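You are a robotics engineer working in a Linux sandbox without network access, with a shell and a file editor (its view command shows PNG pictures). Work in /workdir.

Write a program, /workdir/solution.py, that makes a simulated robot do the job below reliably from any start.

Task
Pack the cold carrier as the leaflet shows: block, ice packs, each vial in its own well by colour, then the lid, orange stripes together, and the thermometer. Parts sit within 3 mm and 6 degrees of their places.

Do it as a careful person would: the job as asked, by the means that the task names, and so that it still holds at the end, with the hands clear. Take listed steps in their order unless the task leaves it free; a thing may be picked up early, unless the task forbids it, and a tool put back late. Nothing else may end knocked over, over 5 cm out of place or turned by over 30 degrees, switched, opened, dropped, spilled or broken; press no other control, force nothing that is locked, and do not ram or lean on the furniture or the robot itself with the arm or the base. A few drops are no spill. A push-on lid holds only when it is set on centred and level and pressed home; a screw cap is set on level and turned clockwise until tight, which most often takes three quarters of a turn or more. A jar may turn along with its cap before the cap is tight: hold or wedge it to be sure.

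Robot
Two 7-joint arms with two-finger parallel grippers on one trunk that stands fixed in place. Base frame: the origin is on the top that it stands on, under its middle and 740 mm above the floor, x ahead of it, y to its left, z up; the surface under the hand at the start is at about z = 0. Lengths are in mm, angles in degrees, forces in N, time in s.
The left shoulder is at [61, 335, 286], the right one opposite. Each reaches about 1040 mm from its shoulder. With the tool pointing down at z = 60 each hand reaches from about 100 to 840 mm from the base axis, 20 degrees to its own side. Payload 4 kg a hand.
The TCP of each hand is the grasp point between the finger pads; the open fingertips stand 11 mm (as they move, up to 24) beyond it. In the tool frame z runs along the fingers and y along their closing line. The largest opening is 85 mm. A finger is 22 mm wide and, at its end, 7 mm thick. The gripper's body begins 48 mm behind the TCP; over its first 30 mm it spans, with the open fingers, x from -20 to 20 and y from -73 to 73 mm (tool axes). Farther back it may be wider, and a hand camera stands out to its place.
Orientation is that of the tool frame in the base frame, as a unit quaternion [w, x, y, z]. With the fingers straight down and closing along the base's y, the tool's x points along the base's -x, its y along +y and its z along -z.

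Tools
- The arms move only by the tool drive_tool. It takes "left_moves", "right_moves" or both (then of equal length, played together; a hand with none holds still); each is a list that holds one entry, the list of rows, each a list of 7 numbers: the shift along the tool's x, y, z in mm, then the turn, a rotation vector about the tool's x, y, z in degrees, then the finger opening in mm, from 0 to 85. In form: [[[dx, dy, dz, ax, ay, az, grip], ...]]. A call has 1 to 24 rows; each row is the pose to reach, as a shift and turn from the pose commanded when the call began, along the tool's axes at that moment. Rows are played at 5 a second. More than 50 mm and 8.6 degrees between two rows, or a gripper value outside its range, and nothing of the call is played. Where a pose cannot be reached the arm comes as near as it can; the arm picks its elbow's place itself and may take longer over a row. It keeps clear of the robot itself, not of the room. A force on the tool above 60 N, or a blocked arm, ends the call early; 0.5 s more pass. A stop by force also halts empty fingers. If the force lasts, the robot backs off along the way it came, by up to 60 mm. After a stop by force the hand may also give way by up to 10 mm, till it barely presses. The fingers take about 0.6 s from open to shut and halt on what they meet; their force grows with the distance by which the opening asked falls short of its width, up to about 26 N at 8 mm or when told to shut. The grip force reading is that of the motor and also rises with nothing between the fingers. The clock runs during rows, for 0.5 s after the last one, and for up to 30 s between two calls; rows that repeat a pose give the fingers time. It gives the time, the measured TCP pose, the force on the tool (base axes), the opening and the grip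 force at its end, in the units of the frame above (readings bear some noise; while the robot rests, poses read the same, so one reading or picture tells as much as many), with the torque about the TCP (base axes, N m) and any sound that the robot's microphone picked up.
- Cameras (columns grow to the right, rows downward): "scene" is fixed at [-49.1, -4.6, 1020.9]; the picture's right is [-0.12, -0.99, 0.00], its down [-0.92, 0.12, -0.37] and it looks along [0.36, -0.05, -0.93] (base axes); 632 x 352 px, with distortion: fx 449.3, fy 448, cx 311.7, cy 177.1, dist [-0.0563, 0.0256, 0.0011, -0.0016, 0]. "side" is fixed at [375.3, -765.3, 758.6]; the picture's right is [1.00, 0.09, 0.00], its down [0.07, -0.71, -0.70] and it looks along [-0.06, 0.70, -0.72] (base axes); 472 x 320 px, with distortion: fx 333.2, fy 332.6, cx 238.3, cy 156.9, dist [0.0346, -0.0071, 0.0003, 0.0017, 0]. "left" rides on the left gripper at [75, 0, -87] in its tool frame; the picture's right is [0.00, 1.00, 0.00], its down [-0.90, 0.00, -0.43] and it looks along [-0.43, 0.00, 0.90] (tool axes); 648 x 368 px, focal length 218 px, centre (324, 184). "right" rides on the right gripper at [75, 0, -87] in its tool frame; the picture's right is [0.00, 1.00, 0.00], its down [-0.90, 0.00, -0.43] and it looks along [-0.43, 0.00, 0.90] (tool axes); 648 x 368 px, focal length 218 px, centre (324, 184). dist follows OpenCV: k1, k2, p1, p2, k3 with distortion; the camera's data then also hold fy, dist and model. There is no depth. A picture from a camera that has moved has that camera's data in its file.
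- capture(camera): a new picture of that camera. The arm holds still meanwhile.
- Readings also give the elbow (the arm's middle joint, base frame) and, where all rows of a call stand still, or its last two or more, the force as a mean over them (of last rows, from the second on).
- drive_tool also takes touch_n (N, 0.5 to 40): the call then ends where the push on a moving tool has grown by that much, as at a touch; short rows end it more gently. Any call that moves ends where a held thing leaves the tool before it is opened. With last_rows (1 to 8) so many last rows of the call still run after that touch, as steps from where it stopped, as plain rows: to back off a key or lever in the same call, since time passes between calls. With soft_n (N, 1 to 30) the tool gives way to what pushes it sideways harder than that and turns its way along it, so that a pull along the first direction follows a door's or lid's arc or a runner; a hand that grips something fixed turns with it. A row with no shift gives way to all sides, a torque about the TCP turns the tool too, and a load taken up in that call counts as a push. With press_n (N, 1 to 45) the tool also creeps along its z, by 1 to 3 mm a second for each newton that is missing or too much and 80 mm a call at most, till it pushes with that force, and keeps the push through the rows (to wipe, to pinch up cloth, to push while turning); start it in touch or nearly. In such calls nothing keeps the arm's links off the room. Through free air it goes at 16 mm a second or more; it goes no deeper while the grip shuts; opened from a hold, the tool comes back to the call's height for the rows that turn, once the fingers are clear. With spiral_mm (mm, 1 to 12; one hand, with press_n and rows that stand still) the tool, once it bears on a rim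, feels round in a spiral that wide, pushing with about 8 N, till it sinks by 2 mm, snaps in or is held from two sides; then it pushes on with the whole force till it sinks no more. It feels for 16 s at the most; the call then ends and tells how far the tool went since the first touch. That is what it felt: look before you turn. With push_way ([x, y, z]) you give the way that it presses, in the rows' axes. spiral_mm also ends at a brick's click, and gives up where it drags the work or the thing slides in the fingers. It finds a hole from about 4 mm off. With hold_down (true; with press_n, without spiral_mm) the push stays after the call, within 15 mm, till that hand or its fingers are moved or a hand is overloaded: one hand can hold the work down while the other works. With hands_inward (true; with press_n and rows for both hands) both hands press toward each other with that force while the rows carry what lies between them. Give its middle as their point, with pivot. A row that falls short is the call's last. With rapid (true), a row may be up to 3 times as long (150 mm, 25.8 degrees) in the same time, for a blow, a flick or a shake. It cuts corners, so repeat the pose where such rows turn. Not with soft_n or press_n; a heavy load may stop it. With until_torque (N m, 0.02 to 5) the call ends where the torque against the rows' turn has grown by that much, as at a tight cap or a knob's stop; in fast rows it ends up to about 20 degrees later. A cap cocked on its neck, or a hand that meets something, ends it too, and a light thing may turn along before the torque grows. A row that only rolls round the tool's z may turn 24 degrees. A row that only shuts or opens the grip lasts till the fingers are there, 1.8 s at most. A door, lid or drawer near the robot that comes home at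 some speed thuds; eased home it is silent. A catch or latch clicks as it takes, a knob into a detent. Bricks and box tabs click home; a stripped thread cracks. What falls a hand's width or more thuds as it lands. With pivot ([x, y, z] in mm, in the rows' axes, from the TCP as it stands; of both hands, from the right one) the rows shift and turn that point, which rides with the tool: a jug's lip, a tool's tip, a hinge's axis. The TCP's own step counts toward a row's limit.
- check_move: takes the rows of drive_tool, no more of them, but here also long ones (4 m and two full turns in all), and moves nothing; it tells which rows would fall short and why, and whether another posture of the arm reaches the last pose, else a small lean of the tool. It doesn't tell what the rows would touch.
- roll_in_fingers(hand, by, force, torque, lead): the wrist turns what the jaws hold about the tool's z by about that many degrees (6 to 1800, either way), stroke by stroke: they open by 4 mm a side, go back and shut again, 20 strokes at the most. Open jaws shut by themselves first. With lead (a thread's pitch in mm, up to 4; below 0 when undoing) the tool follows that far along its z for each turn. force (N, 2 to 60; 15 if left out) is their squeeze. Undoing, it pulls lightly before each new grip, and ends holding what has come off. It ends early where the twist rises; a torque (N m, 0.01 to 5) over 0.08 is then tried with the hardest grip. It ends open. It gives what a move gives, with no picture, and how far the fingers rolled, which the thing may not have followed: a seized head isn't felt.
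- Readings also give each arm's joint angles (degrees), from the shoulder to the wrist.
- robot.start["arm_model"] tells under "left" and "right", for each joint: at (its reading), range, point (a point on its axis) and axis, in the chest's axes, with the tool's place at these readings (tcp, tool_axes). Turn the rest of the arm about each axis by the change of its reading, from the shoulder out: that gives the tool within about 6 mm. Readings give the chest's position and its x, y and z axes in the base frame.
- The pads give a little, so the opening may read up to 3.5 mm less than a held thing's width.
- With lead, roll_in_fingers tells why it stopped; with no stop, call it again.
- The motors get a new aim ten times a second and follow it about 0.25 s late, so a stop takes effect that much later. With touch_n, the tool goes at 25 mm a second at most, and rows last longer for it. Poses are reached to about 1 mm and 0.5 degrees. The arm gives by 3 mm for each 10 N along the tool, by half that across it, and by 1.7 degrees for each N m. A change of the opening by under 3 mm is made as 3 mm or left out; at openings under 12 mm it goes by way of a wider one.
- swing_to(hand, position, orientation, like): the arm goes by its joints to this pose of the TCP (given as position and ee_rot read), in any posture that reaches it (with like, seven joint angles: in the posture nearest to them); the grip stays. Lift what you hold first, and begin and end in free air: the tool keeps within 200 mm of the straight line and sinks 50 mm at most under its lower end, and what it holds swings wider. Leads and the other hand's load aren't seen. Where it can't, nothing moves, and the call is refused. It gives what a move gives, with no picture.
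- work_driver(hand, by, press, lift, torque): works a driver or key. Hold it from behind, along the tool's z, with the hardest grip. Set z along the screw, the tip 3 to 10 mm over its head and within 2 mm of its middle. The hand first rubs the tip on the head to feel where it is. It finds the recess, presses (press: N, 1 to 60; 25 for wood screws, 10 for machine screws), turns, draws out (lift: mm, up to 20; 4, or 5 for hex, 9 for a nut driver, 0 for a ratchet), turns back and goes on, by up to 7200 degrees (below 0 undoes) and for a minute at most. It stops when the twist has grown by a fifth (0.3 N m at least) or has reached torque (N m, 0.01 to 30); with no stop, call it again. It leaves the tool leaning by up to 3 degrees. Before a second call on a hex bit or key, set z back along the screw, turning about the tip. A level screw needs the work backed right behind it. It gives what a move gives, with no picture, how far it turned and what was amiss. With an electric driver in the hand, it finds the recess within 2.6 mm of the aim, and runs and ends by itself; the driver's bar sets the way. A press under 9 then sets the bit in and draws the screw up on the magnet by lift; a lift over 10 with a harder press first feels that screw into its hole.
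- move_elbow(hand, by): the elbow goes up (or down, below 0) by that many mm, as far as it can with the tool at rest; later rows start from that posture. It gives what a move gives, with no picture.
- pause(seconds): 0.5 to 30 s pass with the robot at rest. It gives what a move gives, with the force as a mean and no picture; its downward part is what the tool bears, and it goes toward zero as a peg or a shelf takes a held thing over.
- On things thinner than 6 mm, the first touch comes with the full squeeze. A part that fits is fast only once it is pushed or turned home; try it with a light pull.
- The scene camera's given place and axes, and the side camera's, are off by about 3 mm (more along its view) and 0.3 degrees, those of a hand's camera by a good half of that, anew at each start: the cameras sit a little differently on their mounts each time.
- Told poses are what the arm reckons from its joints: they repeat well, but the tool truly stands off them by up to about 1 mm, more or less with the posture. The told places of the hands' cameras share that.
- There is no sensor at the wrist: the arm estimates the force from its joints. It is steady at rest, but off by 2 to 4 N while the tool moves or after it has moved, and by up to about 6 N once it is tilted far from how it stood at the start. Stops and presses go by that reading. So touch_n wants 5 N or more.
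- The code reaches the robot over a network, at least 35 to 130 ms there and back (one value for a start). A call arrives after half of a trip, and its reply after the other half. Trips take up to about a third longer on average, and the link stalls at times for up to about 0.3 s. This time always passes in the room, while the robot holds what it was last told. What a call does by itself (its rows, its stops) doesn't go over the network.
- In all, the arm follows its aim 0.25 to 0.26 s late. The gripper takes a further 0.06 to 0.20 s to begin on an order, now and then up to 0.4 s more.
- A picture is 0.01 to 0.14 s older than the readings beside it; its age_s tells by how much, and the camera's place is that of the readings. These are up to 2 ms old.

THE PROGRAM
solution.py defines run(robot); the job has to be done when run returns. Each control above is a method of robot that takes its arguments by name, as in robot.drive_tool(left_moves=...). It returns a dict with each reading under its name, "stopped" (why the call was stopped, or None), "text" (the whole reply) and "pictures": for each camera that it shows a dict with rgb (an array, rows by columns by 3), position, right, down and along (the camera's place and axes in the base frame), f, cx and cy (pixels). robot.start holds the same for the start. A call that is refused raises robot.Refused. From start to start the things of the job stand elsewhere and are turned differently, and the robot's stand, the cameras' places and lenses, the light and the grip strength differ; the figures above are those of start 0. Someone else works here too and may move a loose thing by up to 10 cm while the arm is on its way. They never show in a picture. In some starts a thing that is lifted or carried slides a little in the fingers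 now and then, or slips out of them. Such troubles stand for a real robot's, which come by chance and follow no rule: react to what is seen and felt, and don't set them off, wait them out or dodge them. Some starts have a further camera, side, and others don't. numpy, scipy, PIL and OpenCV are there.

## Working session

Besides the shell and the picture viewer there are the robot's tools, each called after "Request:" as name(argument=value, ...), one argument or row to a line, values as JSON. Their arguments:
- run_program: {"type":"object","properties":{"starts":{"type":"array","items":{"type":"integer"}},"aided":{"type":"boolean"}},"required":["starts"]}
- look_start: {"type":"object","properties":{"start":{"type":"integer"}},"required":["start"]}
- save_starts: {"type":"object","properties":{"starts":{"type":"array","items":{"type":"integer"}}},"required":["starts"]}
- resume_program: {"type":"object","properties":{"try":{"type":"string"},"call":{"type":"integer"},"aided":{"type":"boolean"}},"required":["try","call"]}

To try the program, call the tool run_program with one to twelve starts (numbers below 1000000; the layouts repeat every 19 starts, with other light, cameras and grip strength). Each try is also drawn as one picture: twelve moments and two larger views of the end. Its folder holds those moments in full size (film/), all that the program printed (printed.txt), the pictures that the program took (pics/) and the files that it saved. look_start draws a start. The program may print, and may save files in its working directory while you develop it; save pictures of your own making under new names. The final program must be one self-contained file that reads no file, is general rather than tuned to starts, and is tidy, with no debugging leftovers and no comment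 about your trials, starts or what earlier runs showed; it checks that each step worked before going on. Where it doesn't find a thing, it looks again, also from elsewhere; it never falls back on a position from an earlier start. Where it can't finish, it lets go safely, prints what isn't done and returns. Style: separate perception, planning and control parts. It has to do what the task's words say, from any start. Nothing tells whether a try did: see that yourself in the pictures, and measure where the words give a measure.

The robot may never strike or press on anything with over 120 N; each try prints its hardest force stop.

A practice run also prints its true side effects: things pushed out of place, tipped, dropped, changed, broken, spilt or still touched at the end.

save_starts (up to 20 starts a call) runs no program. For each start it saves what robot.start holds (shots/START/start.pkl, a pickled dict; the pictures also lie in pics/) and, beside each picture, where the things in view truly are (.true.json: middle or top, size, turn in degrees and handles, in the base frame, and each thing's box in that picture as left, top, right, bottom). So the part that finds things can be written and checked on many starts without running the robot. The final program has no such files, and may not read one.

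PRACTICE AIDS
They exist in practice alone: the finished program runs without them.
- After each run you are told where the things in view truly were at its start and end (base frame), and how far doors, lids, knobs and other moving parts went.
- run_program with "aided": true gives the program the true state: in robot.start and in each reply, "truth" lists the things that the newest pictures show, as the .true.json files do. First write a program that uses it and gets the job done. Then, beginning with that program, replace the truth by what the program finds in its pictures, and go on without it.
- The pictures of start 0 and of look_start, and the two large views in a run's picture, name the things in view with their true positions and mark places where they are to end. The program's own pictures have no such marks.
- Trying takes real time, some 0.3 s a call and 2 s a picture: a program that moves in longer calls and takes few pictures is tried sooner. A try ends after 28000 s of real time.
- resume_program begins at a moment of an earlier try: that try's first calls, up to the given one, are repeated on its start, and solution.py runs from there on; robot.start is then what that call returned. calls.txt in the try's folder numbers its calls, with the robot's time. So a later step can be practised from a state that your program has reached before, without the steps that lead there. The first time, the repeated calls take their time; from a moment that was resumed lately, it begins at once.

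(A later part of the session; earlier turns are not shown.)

Request:
run_program(
  starts=[40117,183422,355068,603319,842093,964208,19001,38002,57011,76012,95016,114018],
)

```text
start 40117: the program ran to its end; ended at 464 s after 393 calls; force stops 0; side effects: none; picture: runs/056_start40117/film.png
truly, at the start (base frame, mm): cold carrier base middle [357.0, 193.0, 26.0], turned -7.0 degrees; cold block middle [473.0, -27.0, 37.0], turned -26.0 degrees; cold carrier lid middle [445.0, 419.0, 63.0], turned -88.0 degrees; frozen vial middle [360.0, -27.0, 29.0], turned -92.0 degrees; frozen vial middle [357.0, -102.0, 29.0], turned -92.0 degrees; frozen vial middle [375.0, -256.0, 25.0], turned 59.0 degrees; frozen vial middle [295.0, -25.0, 29.0], turned -92.0 degrees; frozen vial middle [292.0, -100.0, 29.0], turned -92.0 degrees; frozen vial middle [203.0, -244.0, 25.0], turned -71.0 degrees; ice pack middle [303.0, 465.0, 37.0], turned -88.0 degrees; ice pack middle [306.0, 365.0, 37.0], turned -88.0 degrees; dial thermometer middle [455.0, -180.0, 28.0], turned -92.0 degrees; vial board middle [382.0, -103.0, 19.0], turned -92.0 degrees; teal t-shirt middle [404.0, 680.0, 49.0], its own corners (two of the hem, then the upper outer ends) [[413.0, 587.0, 10.0], [385.0, 690.0, 7.0], [534.0, 599.0, 17.0], [344.0, 612.0, 6.0]], the middle of its top edge [436.0, 789.0, 10.0], 12% lying open; laundry basket middle [427.0, 688.0, 43.0], turned 0.0 degrees; ice pack board middle [385.0, 417.0, 8.0], turned -88.0 degrees
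truly, at the end (base frame, mm): cold carrier base middle [357.0, 193.0, 26.0], turned -7.0 degrees; cold block middle [358.0, 194.0, 45.0], turned -7.0 degrees; cold carrier lid middle [357.0, 194.0, 89.0], turned -7.0 degrees; frozen vial middle [355.0, 180.0, 65.0], turned -59.0 degrees; frozen vial middle [389.0, 176.0, 65.0], turned -55.0 degrees; frozen vial middle [359.0, 207.0, 65.0], turned -60.0 degrees; frozen vial middle [393.0, 203.0, 65.0], turned -45.0 degrees; frozen vial middle [322.0, 184.0, 65.0], turned -16.0 degrees; ice pack middle [289.0, 201.0, 49.0], turned 173.0 degrees; ice pack middle [424.0, 185.0, 49.0], turned 173.0 degrees; dial thermometer middle [417.0, 221.0, 102.0], turned -5.0 degrees; teal t-shirt middle [404.0, 680.0, 49.0], its own corners (two of the hem, then the upper outer ends) [[413.0, 587.0, 10.0], [385.0, 690.0, 7.0], [534.0, 599.0, 17.0], [344.0, 612.0, 6.0]], the middle of its top edge [436.0, 789.0, 10.0], 12% lying open; laundry basket middle [427.0, 688.0, 43.0], turned 0.0 degrees; ice pack board middle [385.0, 417.0, 8.0], turned -88.0 degrees
The carrier is packed.

start 183422: the program ran to its end; ended at 480 s after 404 calls; force stops 0; side effects: none; picture: runs/056_start183422/film.png
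truly, at the start (base frame, mm): cold carrier base middle [359.0, -86.0, 26.0], turned -2.0 degrees; cold block middle [462.0, -268.0, 37.0], turned -90.0 degrees; cold carrier lid middle [447.0, 208.0, 63.0], turned -90.0 degrees; frozen vial middle [362.0, -233.0, 29.0], turned -90.0 degrees; frozen vial middle [362.0, -308.0, 29.0], turned -90.0 degrees; frozen vial middle [362.0, -383.0, 29.0], turned -90.0 degrees; frozen vial middle [297.0, -233.0, 29.0], turned -90.0 degrees; frozen vial middle [297.0, -308.0, 29.0], turned -90.0 degrees; frozen vial middle [362.0, -467.0, 25.0], turned 2.0 degrees; ice pack middle [307.0, 258.0, 37.0], turned -90.0 degrees; ice pack middle [307.0, 158.0, 37.0], turned -90.0 degrees; dial thermometer middle [462.0, -383.0, 28.0], turned -90.0 degrees; cold carrier leaflet middle [643.0, -63.0, 133.0], turned -89.0 degrees; ice pack board middle [387.0, 208.0, 8.0], turned -90.0 degrees
truly, at the end (base frame, mm): cold carrier base middle [359.0, -86.0, 26.0], turned -2.0 degrees; cold block middle [360.0, -87.0, 45.0], turned -3.0 degrees; cold carrier lid middle [360.0, -86.0, 89.0], turned -2.0 degrees; frozen vial middle [359.0, -101.0, 65.0], turned -72.0 degrees; frozen vial middle [393.0, -102.0, 65.0], turned -19.0 degrees; frozen vial middle [326.0, -71.0, 65.0], turned -50.0 degrees; frozen vial middle [360.0, -72.0, 65.0], turned -72.0 degrees; frozen vial middle [394.0, -74.0, 65.0], turned -58.0 degrees; frozen vial middle [325.0, -99.0, 65.0], turned 76.0 degrees; ice pack middle [427.0, -89.0, 49.0], turned 178.0 degrees; ice pack middle [290.0, -83.0, 49.0], turned 178.0 degrees; dial thermometer middle [418.0, -54.0, 102.0], turned -3.0 degrees; teal t-shirt middle [404.0, 480.0, 49.0], its own corners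 (two of the hem, then the upper outer ends) [[413.0, 387.0, 10.0], [385.0, 490.0, 7.0], [534.0, 399.0, 17.0], [344.0, 412.0, 6.0]], the middle of its top edge [436.0, 589.0, 10.0], 12% lying open; laundry basket middle [427.0, 488.0, 43.0], turned 0.0 degrees; vial board middle [387.0, -308.0, 19.0], turned -90.0 degrees
The carrier is packed.

start 355068: the program ran to its end; ended at 328 s after 228 calls; force stops 0; side effects: none; picture: runs/056_start355068/film.png
truly, at the start (base frame, mm): cold carrier base middle [359.0, -86.0, 26.0], turned -2.0 degrees; cold block middle [462.0, -268.0, 37.0], turned -90.0 degrees; cold carrier lid middle [447.0, 208.0, 63.0], turned -90.0 degrees; frozen vial middle [362.0, -233.0, 29.0], turned -90.0 degrees; frozen vial middle [362.0, -308.0, 29.0], turned -90.0 degrees; frozen vial middle [362.0, -383.0, 29.0], turned -90.0 degrees; frozen vial middle [297.0, -233.0, 29.0], turned -90.0 degrees; frozen vial middle [297.0, -308.0, 29.0], turned -90.0 degrees; frozen vial middle [362.0, -467.0, 25.0], turned 2.0 degrees; ice pack middle [307.0, 258.0, 37.0], turned -90.0 degrees; ice pack middle [307.0, 158.0, 37.0], turned -90.0 degrees; dial thermometer middle [462.0, -383.0, 28.0], turned -90.0 degrees; cold carrier leaflet middle [643.0, -63.0, 133.0], turned -89.0 degrees; ice pack board middle [387.0, 208.0, 8.0], turned -90.0 degrees; vial board middle [387.0, -308.0, 19.0], turned -90.0 degrees
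truly, at the end (base frame, mm): cold carrier base middle [359.0, -86.0, 26.0], turned -2.0 degrees; cold block middle [360.0, -82.0, 58.0], turned -2.0 degrees; cold carrier lid middle [447.0, 208.0, 63.0], turned -90.0 degrees; frozen vial middle [362.0, -233.0, 29.0], turned -90.0 degrees; frozen vial middle [362.0, -308.0, 29.0], turned -90.0 degrees; frozen vial middle [362.0, -383.0, 29.0], turned -90.0 degrees; frozen vial middle [297.0, -233.0, 29.0], turned -90.0 degrees; frozen vial middle [297.0, -308.0, 29.0], turned -90.0 degrees; frozen vial middle [362.0, -467.0, 25.0], turned 2.0 degrees; ice pack middle [307.0, 258.0, 37.0], turned -90.0 degrees; ice pack middle [307.0, 158.0, 37.0], turned -90.0 degrees; dial thermometer middle [462.0, -383.0, 28.0], turned -90.0 degrees; teal t-shirt middle [404.0, 480.0, 49.0], its own corners (two of the hem, then the upper outer ends) [[413.0, 387.0, 10.0], [385.0, 490.0, 7.0], [534.0, 399.0, 17.0], [344.0, 412.0, 6.0]], the middle of its top edge [436.0, 589.0, 10.0], 12% lying open; laundry basket middle [427.0, 488.0, 43.0], turned 0.0 degrees; vial board middle [387.0, -308.0, 19.0], turned -90.0 degrees
Trying again: the block has slipped.
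Trying again: the block has slipped.
Stopped: the block is not to be found. Not done: block, first ice pack, second ice pack, green vial, red vial, white vial, yellow vial, black vial, blue vial, lid, thermometer.

start 603319: the program ran to its end; ended at 498 s after 428 calls; force stops 0; side effects: none; picture: runs/056_start603319/film.png
truly, at the start (base frame, mm): cold carrier base middle [428.0, 188.0, 26.0], turned 177.0 degrees; cold block middle [443.0, -26.0, 37.0], turned 15.0 degrees; cold carrier lid middle [526.0, 439.0, 63.0], turned -3.0 degrees; frozen vial middle [362.0, -33.0, 29.0], turned -90.0 degrees; frozen vial middle [362.0, -108.0, 29.0], turned -90.0 degrees; frozen vial middle [350.0, -260.0, 25.0], turned 141.0 degrees; frozen vial middle [297.0, -33.0, 29.0], turned -90.0 degrees; frozen vial middle [297.0, -108.0, 29.0], turned -90.0 degrees; frozen vial middle [297.0, -183.0, 29.0], turned -90.0 degrees; ice pack middle [307.0, 458.0, 37.0], turned -90.0 degrees; ice pack middle [307.0, 358.0, 37.0], turned -90.0 degrees; dial thermometer middle [530.0, -194.0, 19.0], turned -53.0 degrees; vial board middle [387.0, -108.0, 19.0], turned -90.0 degrees; ice pack board middle [387.0, 408.0, 8.0], turned -90.0 degrees; cold carrier leaflet middle [644.0, 150.0, 133.0], turned -90.0 degrees; teal t-shirt middle [404.0, 680.0, 49.0], its own corners (two of the hem, then the upper outer ends) [[413.0, 587.0, 10.0], [385.0, 690.0, 7.0], [534.0, 599.0, 17.0], [344.0, 612.0, 6.0]], the middle of its top edge [436.0, 789.0, 10.0], 12% lying open
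truly, at the end (base frame, mm): cold carrier base middle [428.0, 188.0, 26.0], turned 177.0 degrees; cold block middle [428.0, 188.0, 45.0], turned -4.0 degrees; cold carrier lid middle [428.0, 188.0, 89.0], turned 176.0 degrees; frozen vial middle [429.0, 202.0, 65.0], turned -78.0 degrees; frozen vial middle [395.0, 204.0, 65.0], turned -64.0 degrees; frozen vial middle [461.0, 172.0, 65.0], turned 179.0 degrees; frozen vial middle [427.0, 174.0, 65.0], turned -51.0 degrees; frozen vial middle [393.0, 176.0, 65.0], turned -59.0 degrees; frozen vial middle [462.0, 200.0, 65.0], turned -53.0 degrees; ice pack middle [497.0, 184.0, 49.0], turned 177.0 degrees; ice pack middle [360.0, 192.0, 49.0], turned 177.0 degrees; dial thermometer middle [369.0, 158.0, 102.0], turned 177.0 degrees; teal t-shirt middle [404.0, 680.0, 49.0], its own corners (two of the hem, then the upper outer ends) [[413.0, 587.0, 10.0], [385.0, 690.0, 7.0], [534.0, 599.0, 17.0], [344.0, 612.0, 6.0]], the middle of its top edge [436.0, 789.0, 10.0], 12% lying open; laundry basket middle [427.0, 688.0, 43.0], turned 0.0 degrees; ice pack board middle [387.0, 408.0, 8.0], turned -90.0 degrees
The carrier is packed.

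start 842093: the program ran to its end; ended at 474 s after 404 calls; force stops 0; side effects: none; picture: runs/056_start842093/film.png
truly, at the start (base frame, mm): cold carrier base middle [335.0, -64.0, 26.0], turned 174.0 degrees; cold block middle [462.0, -268.0, 37.0], turned -90.0 degrees; cold carrier lid middle [441.0, 210.0, 63.0], turned -88.0 degrees; frozen vial middle [362.0, -233.0, 29.0], turned -90.0 degrees; frozen vial middle [362.0, -308.0, 29.0], turned -90.0 degrees; frozen vial middle [356.0, -471.0, 25.0], turned 39.0 degrees; frozen vial middle [297.0, -233.0, 29.0], turned -90.0 degrees; frozen vial middle [297.0, -308.0, 29.0], turned -90.0 degrees; frozen vial middle [177.0, -431.0, 25.0], turned 128.0 degrees; ice pack middle [299.0, 255.0, 37.0], turned -88.0 degrees; ice pack middle [303.0, 155.0, 37.0], turned -88.0 degrees; dial thermometer middle [462.0, -383.0, 28.0], turned -90.0 degrees; vial board middle [387.0, -308.0, 19.0], turned -90.0 degrees; ice pack board middle [381.0, 208.0, 8.0], turned -88.0 degrees; cold carrier leaflet middle [644.0, -50.0, 133.0], turned -90.0 degrees
truly, at the end (base frame, mm): cold carrier base middle [335.0, -64.0, 26.0], turned 174.0 degrees; cold block middle [335.0, -64.0, 45.0], turned -6.0 degrees; cold carrier lid middle [336.0, -64.0, 89.0], turned 174.0 degrees; frozen vial middle [337.0, -50.0, 65.0], turned -56.0 degrees; frozen vial middle [303.0, -47.0, 65.0], turned -47.0 degrees; frozen vial middle [368.0, -82.0, 65.0], turned 81.0 degrees; frozen vial middle [335.0, -78.0, 65.0], turned -86.0 degrees; frozen vial middle [301.0, -75.0, 65.0], turned -60.0 degrees; frozen vial middle [371.0, -53.0, 65.0], turned -104.0 degrees; ice pack middle [402.0, -72.0,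 49.0], turned 174.0 degrees; ice pack middle [267.0, -58.0, 49.0], turned 174.0 degrees; dial thermometer middle [277.0, -92.0, 102.0], turned 173.0 degrees; teal t-shirt middle [404.0, 480.0, 49.0], its own corners (two of the hem, then the upper outer ends) [[413.0, 387.0, 10.0], [385.0, 490.0, 7.0], [534.0, 399.0, 17.0], [344.0, 412.0, 6.0]], the middle of its top edge [436.0, 589.0, 10.0], 12% lying open; laundry basket middle [427.0, 488.0, 43.0], turned 0.0 degrees; vial board middle [387.0, -308.0, 19.0], turned -90.0 degrees
The carrier is packed.

start 964208: the program ran to its end; ended at 527 s after 432 calls; force stops 0; side effects: none; picture: runs/056_start964208/film.png
truly, at the start (base frame, mm): cold carrier base middle [359.0, -86.0, 26.0], turned -2.0 degrees; cold block middle [462.0, -268.0, 37.0], turned -90.0 degrees; cold carrier lid middle [447.0, 208.0, 63.0], turned -90.0 degrees; frozen vial middle [362.0, -233.0, 29.0], turned -90.0 degrees; frozen vial middle [362.0, -308.0, 29.0], turned -90.0 degrees; frozen vial middle [362.0, -383.0, 29.0], turned -90.0 degrees; frozen vial middle [297.0, -233.0, 29.0], turned -90.0 degrees; frozen vial middle [297.0, -308.0, 29.0], turned -90.0 degrees; frozen vial middle [362.0, -467.0, 25.0], turned 2.0 degrees; ice pack middle [307.0, 258.0, 37.0], turned -90.0 degrees; ice pack middle [307.0, 158.0, 37.0], turned -90.0 degrees; dial thermometer middle [462.0, -383.0, 28.0], turned -90.0 degrees; vial board middle [387.0, -308.0, 19.0], turned -90.0 degrees; cold carrier leaflet middle [643.0, -63.0, 133.0], turned -89.0 degrees; ice pack board middle [387.0, 208.0, 8.0], turned -90.0 degrees
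truly, at the end (base frame, mm): cold carrier base middle [359.0, -86.0, 26.0], turned -2.0 degrees; cold block middle [360.0, -86.0, 45.0], turned -2.0 degrees; cold carrier lid middle [360.0, -86.0, 89.0], turned -2.0 degrees; frozen vial middle [360.0, -100.0, 65.0], turned -69.0 degrees; frozen vial middle [393.0, -101.0, 65.0], turned -49.0 degrees; frozen vial middle [327.0, -70.0, 65.0], turned -55.0 degrees; frozen vial middle [361.0, -72.0, 65.0], turned -70.0 degrees; frozen vial middle [394.0, -74.0, 65.0], turned -65.0 degrees; frozen vial middle [326.0, -99.0, 65.0], turned 81.0 degrees; ice pack middle [427.0, -89.0, 49.0], turned 178.0 degrees; ice pack middle [292.0, -83.0, 49.0], turned 177.0 degrees; dial thermometer middle [417.0, -53.0, 102.0], turned -3.0 degrees; teal t-shirt middle [404.0, 480.0, 49.0], its own corners (two of the hem, then the upper outer ends) [[413.0, 387.0, 10.0], [385.0, 490.0, 7.0], [534.0, 399.0, 17.0], [344.0, 412.0, 6.0]], the middle of its top edge [436.0, 589.0, 10.0], 12% lying open; laundry basket middle [427.0, 488.0, 43.0], turned 0.0 degrees; vial board middle [387.0, -308.0, 19.0], turned -90.0 degrees
Trying again: the second ice pack has slipped.
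The carrier is packed.

start 19001: the program ran to its end; ended at 452 s after 395 calls; force stops 0; side effects: none; picture: runs/056_start19001/film.png
truly, at the start (base frame, mm): cold carrier base middle [445.0, 147.0, 26.0], turned 101.0 degrees; cold block middle [450.0, -17.0, 37.0], turned -170.0 degrees; cold carrier lid middle [447.0, 408.0, 63.0], turned -90.0 degrees; frozen vial middle [362.0, -33.0, 29.0], turned -90.0 degrees; frozen vial middle [362.0, -108.0, 29.0], turned -90.0 degrees; frozen vial middle [362.0, -183.0, 29.0], turned -90.0 degrees; frozen vial middle [297.0, -33.0, 29.0], turned -90.0 degrees; frozen vial middle [297.0, -108.0, 29.0], turned -90.0 degrees; frozen vial middle [191.0, -167.0, 25.0], turned 2.0 degrees; ice pack middle [307.0, 458.0, 37.0], turned -90.0 degrees; ice pack middle [307.0, 358.0, 37.0], turned -90.0 degrees; dial thermometer middle [462.0, -183.0, 28.0], turned -90.0 degrees; ice pack board middle [387.0, 408.0, 8.0], turned -90.0 degrees; vial board middle [387.0, -108.0, 19.0], turned -90.0 degrees; teal t-shirt middle [404.0, 680.0, 49.0], its own corners (two of the hem, then the upper outer ends) [[413.0, 587.0, 10.0], [385.0, 690.0, 7.0], [534.0, 599.0, 17.0], [344.0, 612.0, 6.0]], the middle of its top edge [436.0, 789.0, 10.0], 12% lying open; cold carrier leaflet middle [644.0, 150.0, 133.0], turned -90.0 degrees
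truly, at the end (base frame, mm): cold carrier base middle [445.0, 147.0, 26.0], turned 101.0 degrees; cold block middle [445.0, 147.0, 45.0], turned -79.0 degrees; cold carrier lid middle [445.0, 147.0, 89.0], turned 101.0 degrees; frozen vial middle [459.0, 149.0, 65.0], turned -54.0 degrees; frozen vial middle [453.0, 183.0, 65.0], turned -48.0 degrees; frozen vial middle [438.0, 110.0, 65.0], turned -83.0 degrees; frozen vial middle [431.0, 144.0, 65.0], turned -68.0 degrees; frozen vial middle [425.0, 177.0, 65.0], turned -79.0 degrees; frozen vial middle [466.0, 116.0, 65.0], turned 49.0 degrees; ice pack middle [457.0, 80.0, 49.0], turned -79.0 degrees; ice pack middle [432.0, 213.0, 49.0], turned -79.0 degrees; dial thermometer middle [401.0, 195.0, 102.0], turned 99.0 degrees; teal t-shirt middle [404.0, 680.0, 49.0], its own corners (two of the hem, then the upper outer ends) [[413.0, 587.0, 10.0], [385.0, 690.0, 7.0], [534.0, 599.0, 17.0], [344.0, 612.0, 6.0]], the middle of its top edge [436.0, 789.0, 10.0], 12% lying open; laundry basket middle [427.0, 688.0, 43.0], turned 0.0 degrees; ice pack board middle [387.0, 408.0, 8.0], turned -90.0 degrees
The carrier is packed.

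start 38002: the program ran to its end; ended at 617 s after 475 calls; force stops 0; side effects: none; picture: runs/056_start38002/film.png
truly, at the start (base frame, mm): cold carrier base middle [422.0, 193.0, 26.0], turned -2.0 degrees; cold block middle [450.0, -43.0, 37.0], turned 138.0 degrees; cold carrier lid middle [446.0, 419.0, 63.0], turned -91.0 degrees; frozen vial middle [362.0, -33.0, 29.0], turned -90.0 degrees; frozen vial middle [362.0, -108.0, 29.0], turned -90.0 degrees; frozen vial middle [362.0, -183.0, 29.0], turned -90.0 degrees; frozen vial middle [297.0, -33.0, 29.0], turned -90.0 degrees; frozen vial middle [222.0, -98.0, 6.0], turned 101.0 degrees; frozen vial middle [196.0, -181.0, 25.0], turned -135.0 degrees; ice pack middle [307.0, 471.0, 37.0], turned -91.0 degrees; ice pack middle [306.0, 371.0, 37.0], turned -91.0 degrees; dial thermometer middle [390.0, -278.0, 24.0], turned 44.0 degrees; ice pack board middle [386.0, 420.0, 8.0], turned -91.0 degrees; vial board middle [387.0, -108.0, 19.0], turned -90.0 degrees; teal t-shirt middle [404.0, 680.0, 49.0], its own corners (two of the hem, then the upper outer ends) [[413.0, 587.0, 10.0], [385.0, 690.0, 7.0], [534.0, 599.0, 17.0], [344.0, 612.0, 6.0]], the middle of its top edge [436.0, 789.0, 10.0], 12% lying open; laundry basket middle [427.0, 688.0, 43.0], turned 0.0 degrees
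truly, at the end (base frame, mm): cold carrier base middle [422.0, 193.0, 26.0], turned -2.0 degrees; cold block middle [422.0, 193.0, 45.0], turned 179.0 degrees; cold carrier lid middle [422.0, 194.0, 89.0], turned -1.0 degrees; frozen vial middle [422.0, 178.0, 65.0], turned -63.0 degrees; frozen vial middle [456.0, 178.0, 65.0], turned -62.0 degrees; frozen vial middle [389.0, 207.0, 65.0], turned -53.0 degrees; frozen vial middle [423.0, 207.0, 65.0], turned -52.0 degrees; frozen vial middle [457.0, 207.0, 65.0], turned -49.0 degrees; frozen vial middle [388.0, 179.0, 65.0], turned -81.0 degrees; ice pack middle [353.0, 195.0, 49.0], turned 178.0 degrees; ice pack middle [489.0, 192.0, 49.0], turned 178.0 degrees; dial thermometer middle [479.0, 227.0, 102.0], turned -1.0 degrees; teal t-shirt middle [404.0, 680.0, 49.0], its own corners (two of the hem, then the upper outer ends) [[413.0, 587.0, 10.0], [385.0, 690.0, 7.0], [534.0, 599.0, 17.0], [344.0, 612.0, 6.0]], the middle of its top edge [436.0, 789.0, 10.0], 12% lying open; laundry basket middle [427.0, 688.0, 43.0], turned 0.0 degrees; ice pack board middle [386.0, 420.0, 8.0], turned -91.0 degrees
Trying again: the white vial has slipped.
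The carrier is packed.

start 57011: the program ran to its end; ended at 594 s after 480 calls; force stops 0; side effects: none; picture: runs/056_start57011/film.png
truly, at the start (base frame, mm): cold carrier base middle [373.0, -60.0, 26.0], turned -158.0 degrees; cold block middle [436.0, -237.0, 37.0], turned 85.0 degrees; cold carrier lid middle [422.0, 223.0, 63.0], turned -99.0 degrees; frozen vial middle [362.0, -233.0, 29.0], turned -90.0 degrees; frozen vial middle [362.0, -308.0, 29.0], turned -90.0 degrees; frozen vial middle [373.0, -456.0, 25.0], turned -86.0 degrees; frozen vial middle [297.0, -233.0, 29.0], turned -90.0 degrees; frozen vial middle [238.0, -320.0, 25.0], turned -66.0 degrees; frozen vial middle [297.0, -383.0, 29.0], turned -90.0 degrees; ice pack middle [297.0, 237.0, 37.0], turned -85.0 degrees; ice pack middle [305.0, 137.0, 37.0], turned -85.0 degrees; dial thermometer middle [524.0, -449.0, 16.0], turned -97.0 degrees; vial board middle [387.0, -308.0, 19.0], turned -90.0 degrees; cold carrier leaflet middle [644.0, -50.0, 133.0], turned -90.0 degrees; ice pack board middle [381.0, 194.0, 8.0], turned -85.0 degrees
truly, at the end (base frame, mm): cold carrier base middle [373.0, -60.0, 26.0], turned -158.0 degrees; cold block middle [374.0, -60.0, 45.0], turned 22.0 degrees; cold carrier lid middle [374.0, -61.0, 89.0], turned -158.0 degrees; frozen vial middle [368.0, -48.0, 65.0], turned -44.0 degrees; frozen vial middle [338.0, -60.0, 65.0], turned -34.0 degrees; frozen vial middle [410.0, -60.0, 65.0], turned -18.0 degrees; frozen vial middle [379.0, -73.0, 65.0], turned -85.0 degrees; frozen vial middle [347.0, -86.0, 65.0], turned -34.0 degrees; frozen vial middle [400.0, -35.0, 65.0], turned -38.0 degrees; ice pack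 middle [310.0, -86.0, 49.0], turned -158.0 degrees; ice pack middle [436.0, -34.0, 49.0], turned -157.0 degrees; dial thermometer middle [334.0, -114.0, 102.0], turned -157.0 degrees; teal t-shirt middle [404.0, 480.0, 49.0], its own corners (two of the hem, then the upper outer ends) [[413.0, 387.0, 10.0], [385.0, 490.0, 7.0], [534.0, 399.0, 17.0], [344.0, 412.0, 6.0]], the middle of its top edge [436.0, 589.0, 10.0], 12% lying open; laundry basket middle [427.0, 488.0, 43.0], turned 0.0 degrees; vial board middle [387.0, -308.0, 19.0], turned -90.0 degrees
Trying again: the first ice pack has slipped.
The carrier is packed.

start 76012: the program ran to its end; ended at 632 s after 493 calls; force stops 0; side effects: none; picture: runs/056_start76012/film.png
truly, at the start (base frame, mm): cold carrier base middle [428.0, 188.0, 26.0], turned 177.0 degrees; cold block middle [443.0, -26.0, 37.0], turned 15.0 degrees; cold carrier lid middle [526.0, 439.0, 63.0], turned -3.0 degrees; frozen vial middle [362.0, -33.0, 29.0], turned -90.0 degrees; frozen vial middle [362.0, -108.0, 29.0], turned -90.0 degrees; frozen vial middle [350.0, -260.0, 25.0], turned 141.0 degrees; frozen vial middle [297.0, -33.0, 29.0], turned -90.0 degrees; frozen vial middle [297.0, -108.0, 29.0], turned -90.0 degrees; frozen vial middle [297.0, -183.0, 29.0], turned -90.0 degrees; ice pack middle [307.0, 458.0, 37.0], turned -90.0 degrees; ice pack middle [307.0, 358.0, 37.0], turned -90.0 degrees; dial thermometer middle [530.0, -194.0, 19.0], turned -53.0 degrees; vial board middle [387.0, -108.0, 19.0], turned -90.0 degrees; ice pack board middle [387.0, 408.0, 8.0], turned -90.0 degrees; teal t-shirt middle [404.0, 680.0, 49.0], its own corners (two of the hem, then the upper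 outer ends) [[413.0, 587.0, 10.0], [385.0, 690.0, 7.0], [534.0, 599.0, 17.0], [344.0, 612.0, 6.0]], the middle of its top edge [436.0, 789.0, 10.0], 12% lying open; laundry basket middle [427.0, 688.0, 43.0], turned 0.0 degrees
truly, at the end (base frame, mm): cold carrier base middle [429.0, 188.0, 26.0], turned 177.0 degrees; cold block middle [429.0, 189.0, 45.0], turned -3.0 degrees; cold carrier lid middle [428.0, 188.0, 89.0], turned 177.0 degrees; frozen vial middle [430.0, 203.0, 65.0], turned -66.0 degrees; frozen vial middle [396.0, 205.0, 65.0], turned -63.0 degrees; frozen vial middle [462.0, 173.0, 65.0], turned 176.0 degrees; frozen vial middle [429.0, 175.0, 65.0], turned -60.0 degrees; frozen vial middle [395.0, 177.0, 65.0], turned -66.0 degrees; frozen vial middle [464.0, 201.0, 65.0], turned -115.0 degrees; ice pack middle [497.0, 185.0, 49.0], turned 177.0 degrees; ice pack middle [360.0, 192.0, 49.0], turned 176.0 degrees; dial thermometer middle [370.0, 157.0, 102.0], turned 176.0 degrees; teal t-shirt middle [404.0, 680.0, 49.0], its own corners (two of the hem, then the upper outer ends) [[413.0, 587.0, 10.0], [385.0, 690.0, 7.0], [534.0, 599.0, 17.0], [344.0, 612.0, 6.0]], the middle of its top edge [436.0, 789.0, 10.0], 12% lying open; laundry basket middle [427.0, 688.0, 43.0], turned 0.0 degrees; ice pack board middle [387.0, 408.0, 8.0], turned -90.0 degrees
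Trying again: the block has slipped.
Trying again: the first ice pack has slipped.
The carrier is packed.

start 95016: the program ran to its end; ended at 587 s after 446 calls; force stops 0; side effects: none; picture: runs/056_start95016/film.png
truly, at the start (base frame, mm): cold carrier base middle [395.0, -67.0, 26.0], turned -4.0 degrees; cold block middle [468.0, -281.0, 37.0], turned -76.0 degrees; cold carrier lid middle [447.0, 208.0, 63.0], turned -90.0 degrees; frozen vial middle [353.0, -227.0, 29.0], turned -90.0 degrees; frozen vial middle [353.0, -302.0, 29.0], turned -90.0 degrees; frozen vial middle [353.0, -377.0, 29.0], turned -90.0 degrees; frozen vial middle [288.0, -227.0, 29.0], turned -90.0 degrees; frozen vial middle [288.0, -302.0, 29.0], turned -90.0 degrees; frozen vial middle [330.0, -447.0, 25.0], turned 141.0 degrees; ice pack middle [307.0, 258.0, 37.0], turned -90.0 degrees; ice pack middle [307.0, 158.0, 37.0], turned -90.0 degrees; dial thermometer middle [567.0, -433.0, 24.0], turned 55.0 degrees; vial board middle [378.0, -302.0, 19.0], turned -90.0 degrees; ice pack board middle [387.0, 208.0, 8.0], turned -90.0 degrees; cold carrier leaflet middle [644.0, -50.0, 133.0], turned -90.0 degrees
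truly, at the end (base frame, mm): cold carrier base middle [395.0, -67.0, 26.0], turned -4.0 degrees; cold block middle [396.0, -66.0, 45.0], turned -4.0 degrees; cold carrier lid middle [396.0, -66.0, 89.0], turned -4.0 degrees; frozen vial middle [395.0, -80.0, 65.0], turned -73.0 degrees; frozen vial middle [429.0, -82.0, 65.0], turned -64.0 degrees; frozen vial middle [363.0, -49.0, 65.0], turned -35.0 degrees; frozen vial middle [397.0, -52.0, 65.0], turned -83.0 degrees; frozen vial middle [430.0, -54.0, 65.0], turned -72.0 degrees; frozen vial middle [360.0, -77.0, 65.0], turned -114.0 degrees; ice pack middle [464.0, -71.0, 49.0], turned 175.0 degrees; ice pack middle [328.0, -62.0, 49.0], turned 176.0 degrees; dial thermometer middle [455.0, -36.0, 102.0], turned -5.0 degrees; teal t-shirt middle [404.0, 480.0, 49.0], its own corners (two of the hem, then the upper outer ends) [[413.0, 387.0, 10.0], [385.0, 490.0, 7.0], [534.0, 399.0, 17.0], [344.0, 412.0, 6.0]], the middle of its top edge [436.0, 589.0, 10.0], 12% lying open; laundry basket middle [427.0, 488.0, 43.0], turned 0.0 degrees; vial board middle [378.0, -302.0, 19.0], turned -90.0 degrees
The carrier is packed.

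start 114018: the program ran to its end; ended at 578 s after 433 calls; force stops 0; side effects: none; picture: runs/056_start114018/film.png
truly, at the start (base frame, mm): cold carrier base middle [328.0, 190.0, 26.0], turned -175.0 degrees; cold block middle [436.0, 20.0, 37.0], turned 97.0 degrees; cold carrier lid middle [447.0, 408.0, 63.0], turned -90.0 degrees; frozen vial middle [362.0, -33.0, 29.0], turned -90.0 degrees; frozen vial middle [362.0, -108.0, 29.0], turned -90.0 degrees; frozen vial middle [362.0, -183.0, 29.0], turned -90.0 degrees; frozen vial middle [297.0, -33.0, 29.0], turned -90.0 degrees; frozen vial middle [297.0, -108.0, 29.0], turned -90.0 degrees; frozen vial middle [297.0, -183.0, 29.0], turned -90.0 degrees; ice pack middle [307.0, 458.0, 37.0], turned -90.0 degrees; ice pack middle [307.0, 358.0, 37.0], turned -90.0 degrees; dial thermometer middle [606.0, -153.0, 24.0], turned -62.0 degrees; ice pack board middle [387.0, 408.0, 8.0], turned -90.0 degrees; vial board middle [387.0, -108.0, 19.0], turned -90.0 degrees; teal t-shirt middle [404.0, 680.0, 49.0], its own corners (two of the hem, then the upper outer ends) [[413.0, 587.0, 10.0], [385.0, 690.0, 7.0], [534.0, 599.0, 17.0], [344.0, 612.0, 6.0]], the middle of its top edge [436.0, 789.0, 10.0], 12% lying open; laundry basket middle [427.0, 688.0, 43.0], turned 0.0 degrees
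truly, at the end (base frame, mm): cold carrier base middle [328.0, 190.0, 26.0], turned -175.0 degrees; cold block middle [327.0, 189.0, 45.0], turned -176.0 degrees; cold carrier lid middle [328.0, 189.0, 89.0], turned -175.0 degrees; frozen vial middle [326.0, 203.0, 65.0], turned -61.0 degrees; frozen vial middle [293.0, 201.0, 65.0], turned -66.0 degrees; frozen vial middle [363.0, 178.0, 65.0], turned -20.0 degrees; frozen vial middle [328.0, 176.0, 65.0], turned -61.0 degrees; frozen vial middle [295.0, 173.0, 65.0], turned -49.0 degrees; frozen vial middle [360.0, 206.0, 65.0], turned -88.0 degrees; ice pack middle [395.0, 196.0, 49.0], turned -175.0 degrees; ice pack middle [260.0, 184.0, 49.0], turned -175.0 degrees; dial thermometer middle [275.0, 150.0, 102.0], turned -175.0 degrees; teal t-shirt middle [404.0, 680.0, 49.0], its own corners (two of the hem, then the upper outer ends) [[413.0, 587.0, 10.0], [385.0, 690.0, 7.0], [534.0, 599.0, 17.0], [344.0, 612.0, 6.0]], the middle of its top edge [436.0, 789.0, 10.0], 12% lying open; laundry basket middle [427.0, 688.0, 43.0], turned 0.0 degrees; ice pack board middle [387.0, 408.0, 8.0], turned -90.0 degrees
The carrier is packed.
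```

```bash
cd /workdir; ls runs/056_start355068; ls runs/056_start355068/pics | tail -20; cat runs/056_start355068/printed.txt; wc -l src/*; cmp solution.py bak/final_4.py && echo same
```

```text
calls.txt
film
film.png
pics
printed.txt
solution.py
222_right.json
222_right.png
228_left.json
228_left.png
231_left.json
231_left.png
234_left.json
234_left.png
237_left.json
237_left.png
240_left.json
240_left.png
243_left.json
243_left.png
247_left.json
247_left.png
250_left.json
250_left.png
253_left.json
253_left.png
Trying again: the block has slipped.
Trying again: the block has slipped.
Stopped: the block is not to be found. Not done: block, first ice pack, second ice pack, green vial, red vial, white vial, yellow vial, black vial, blue vial, lid, thermometer.
   155 src/a_geometry.py
   146 src/b_things.py
   514 src/c_perception.py
   437 src/d_scene.py
   526 src/e_planning.py
   137 src/f_control.py
   462 src/g_job.py
  2377 total
same
```

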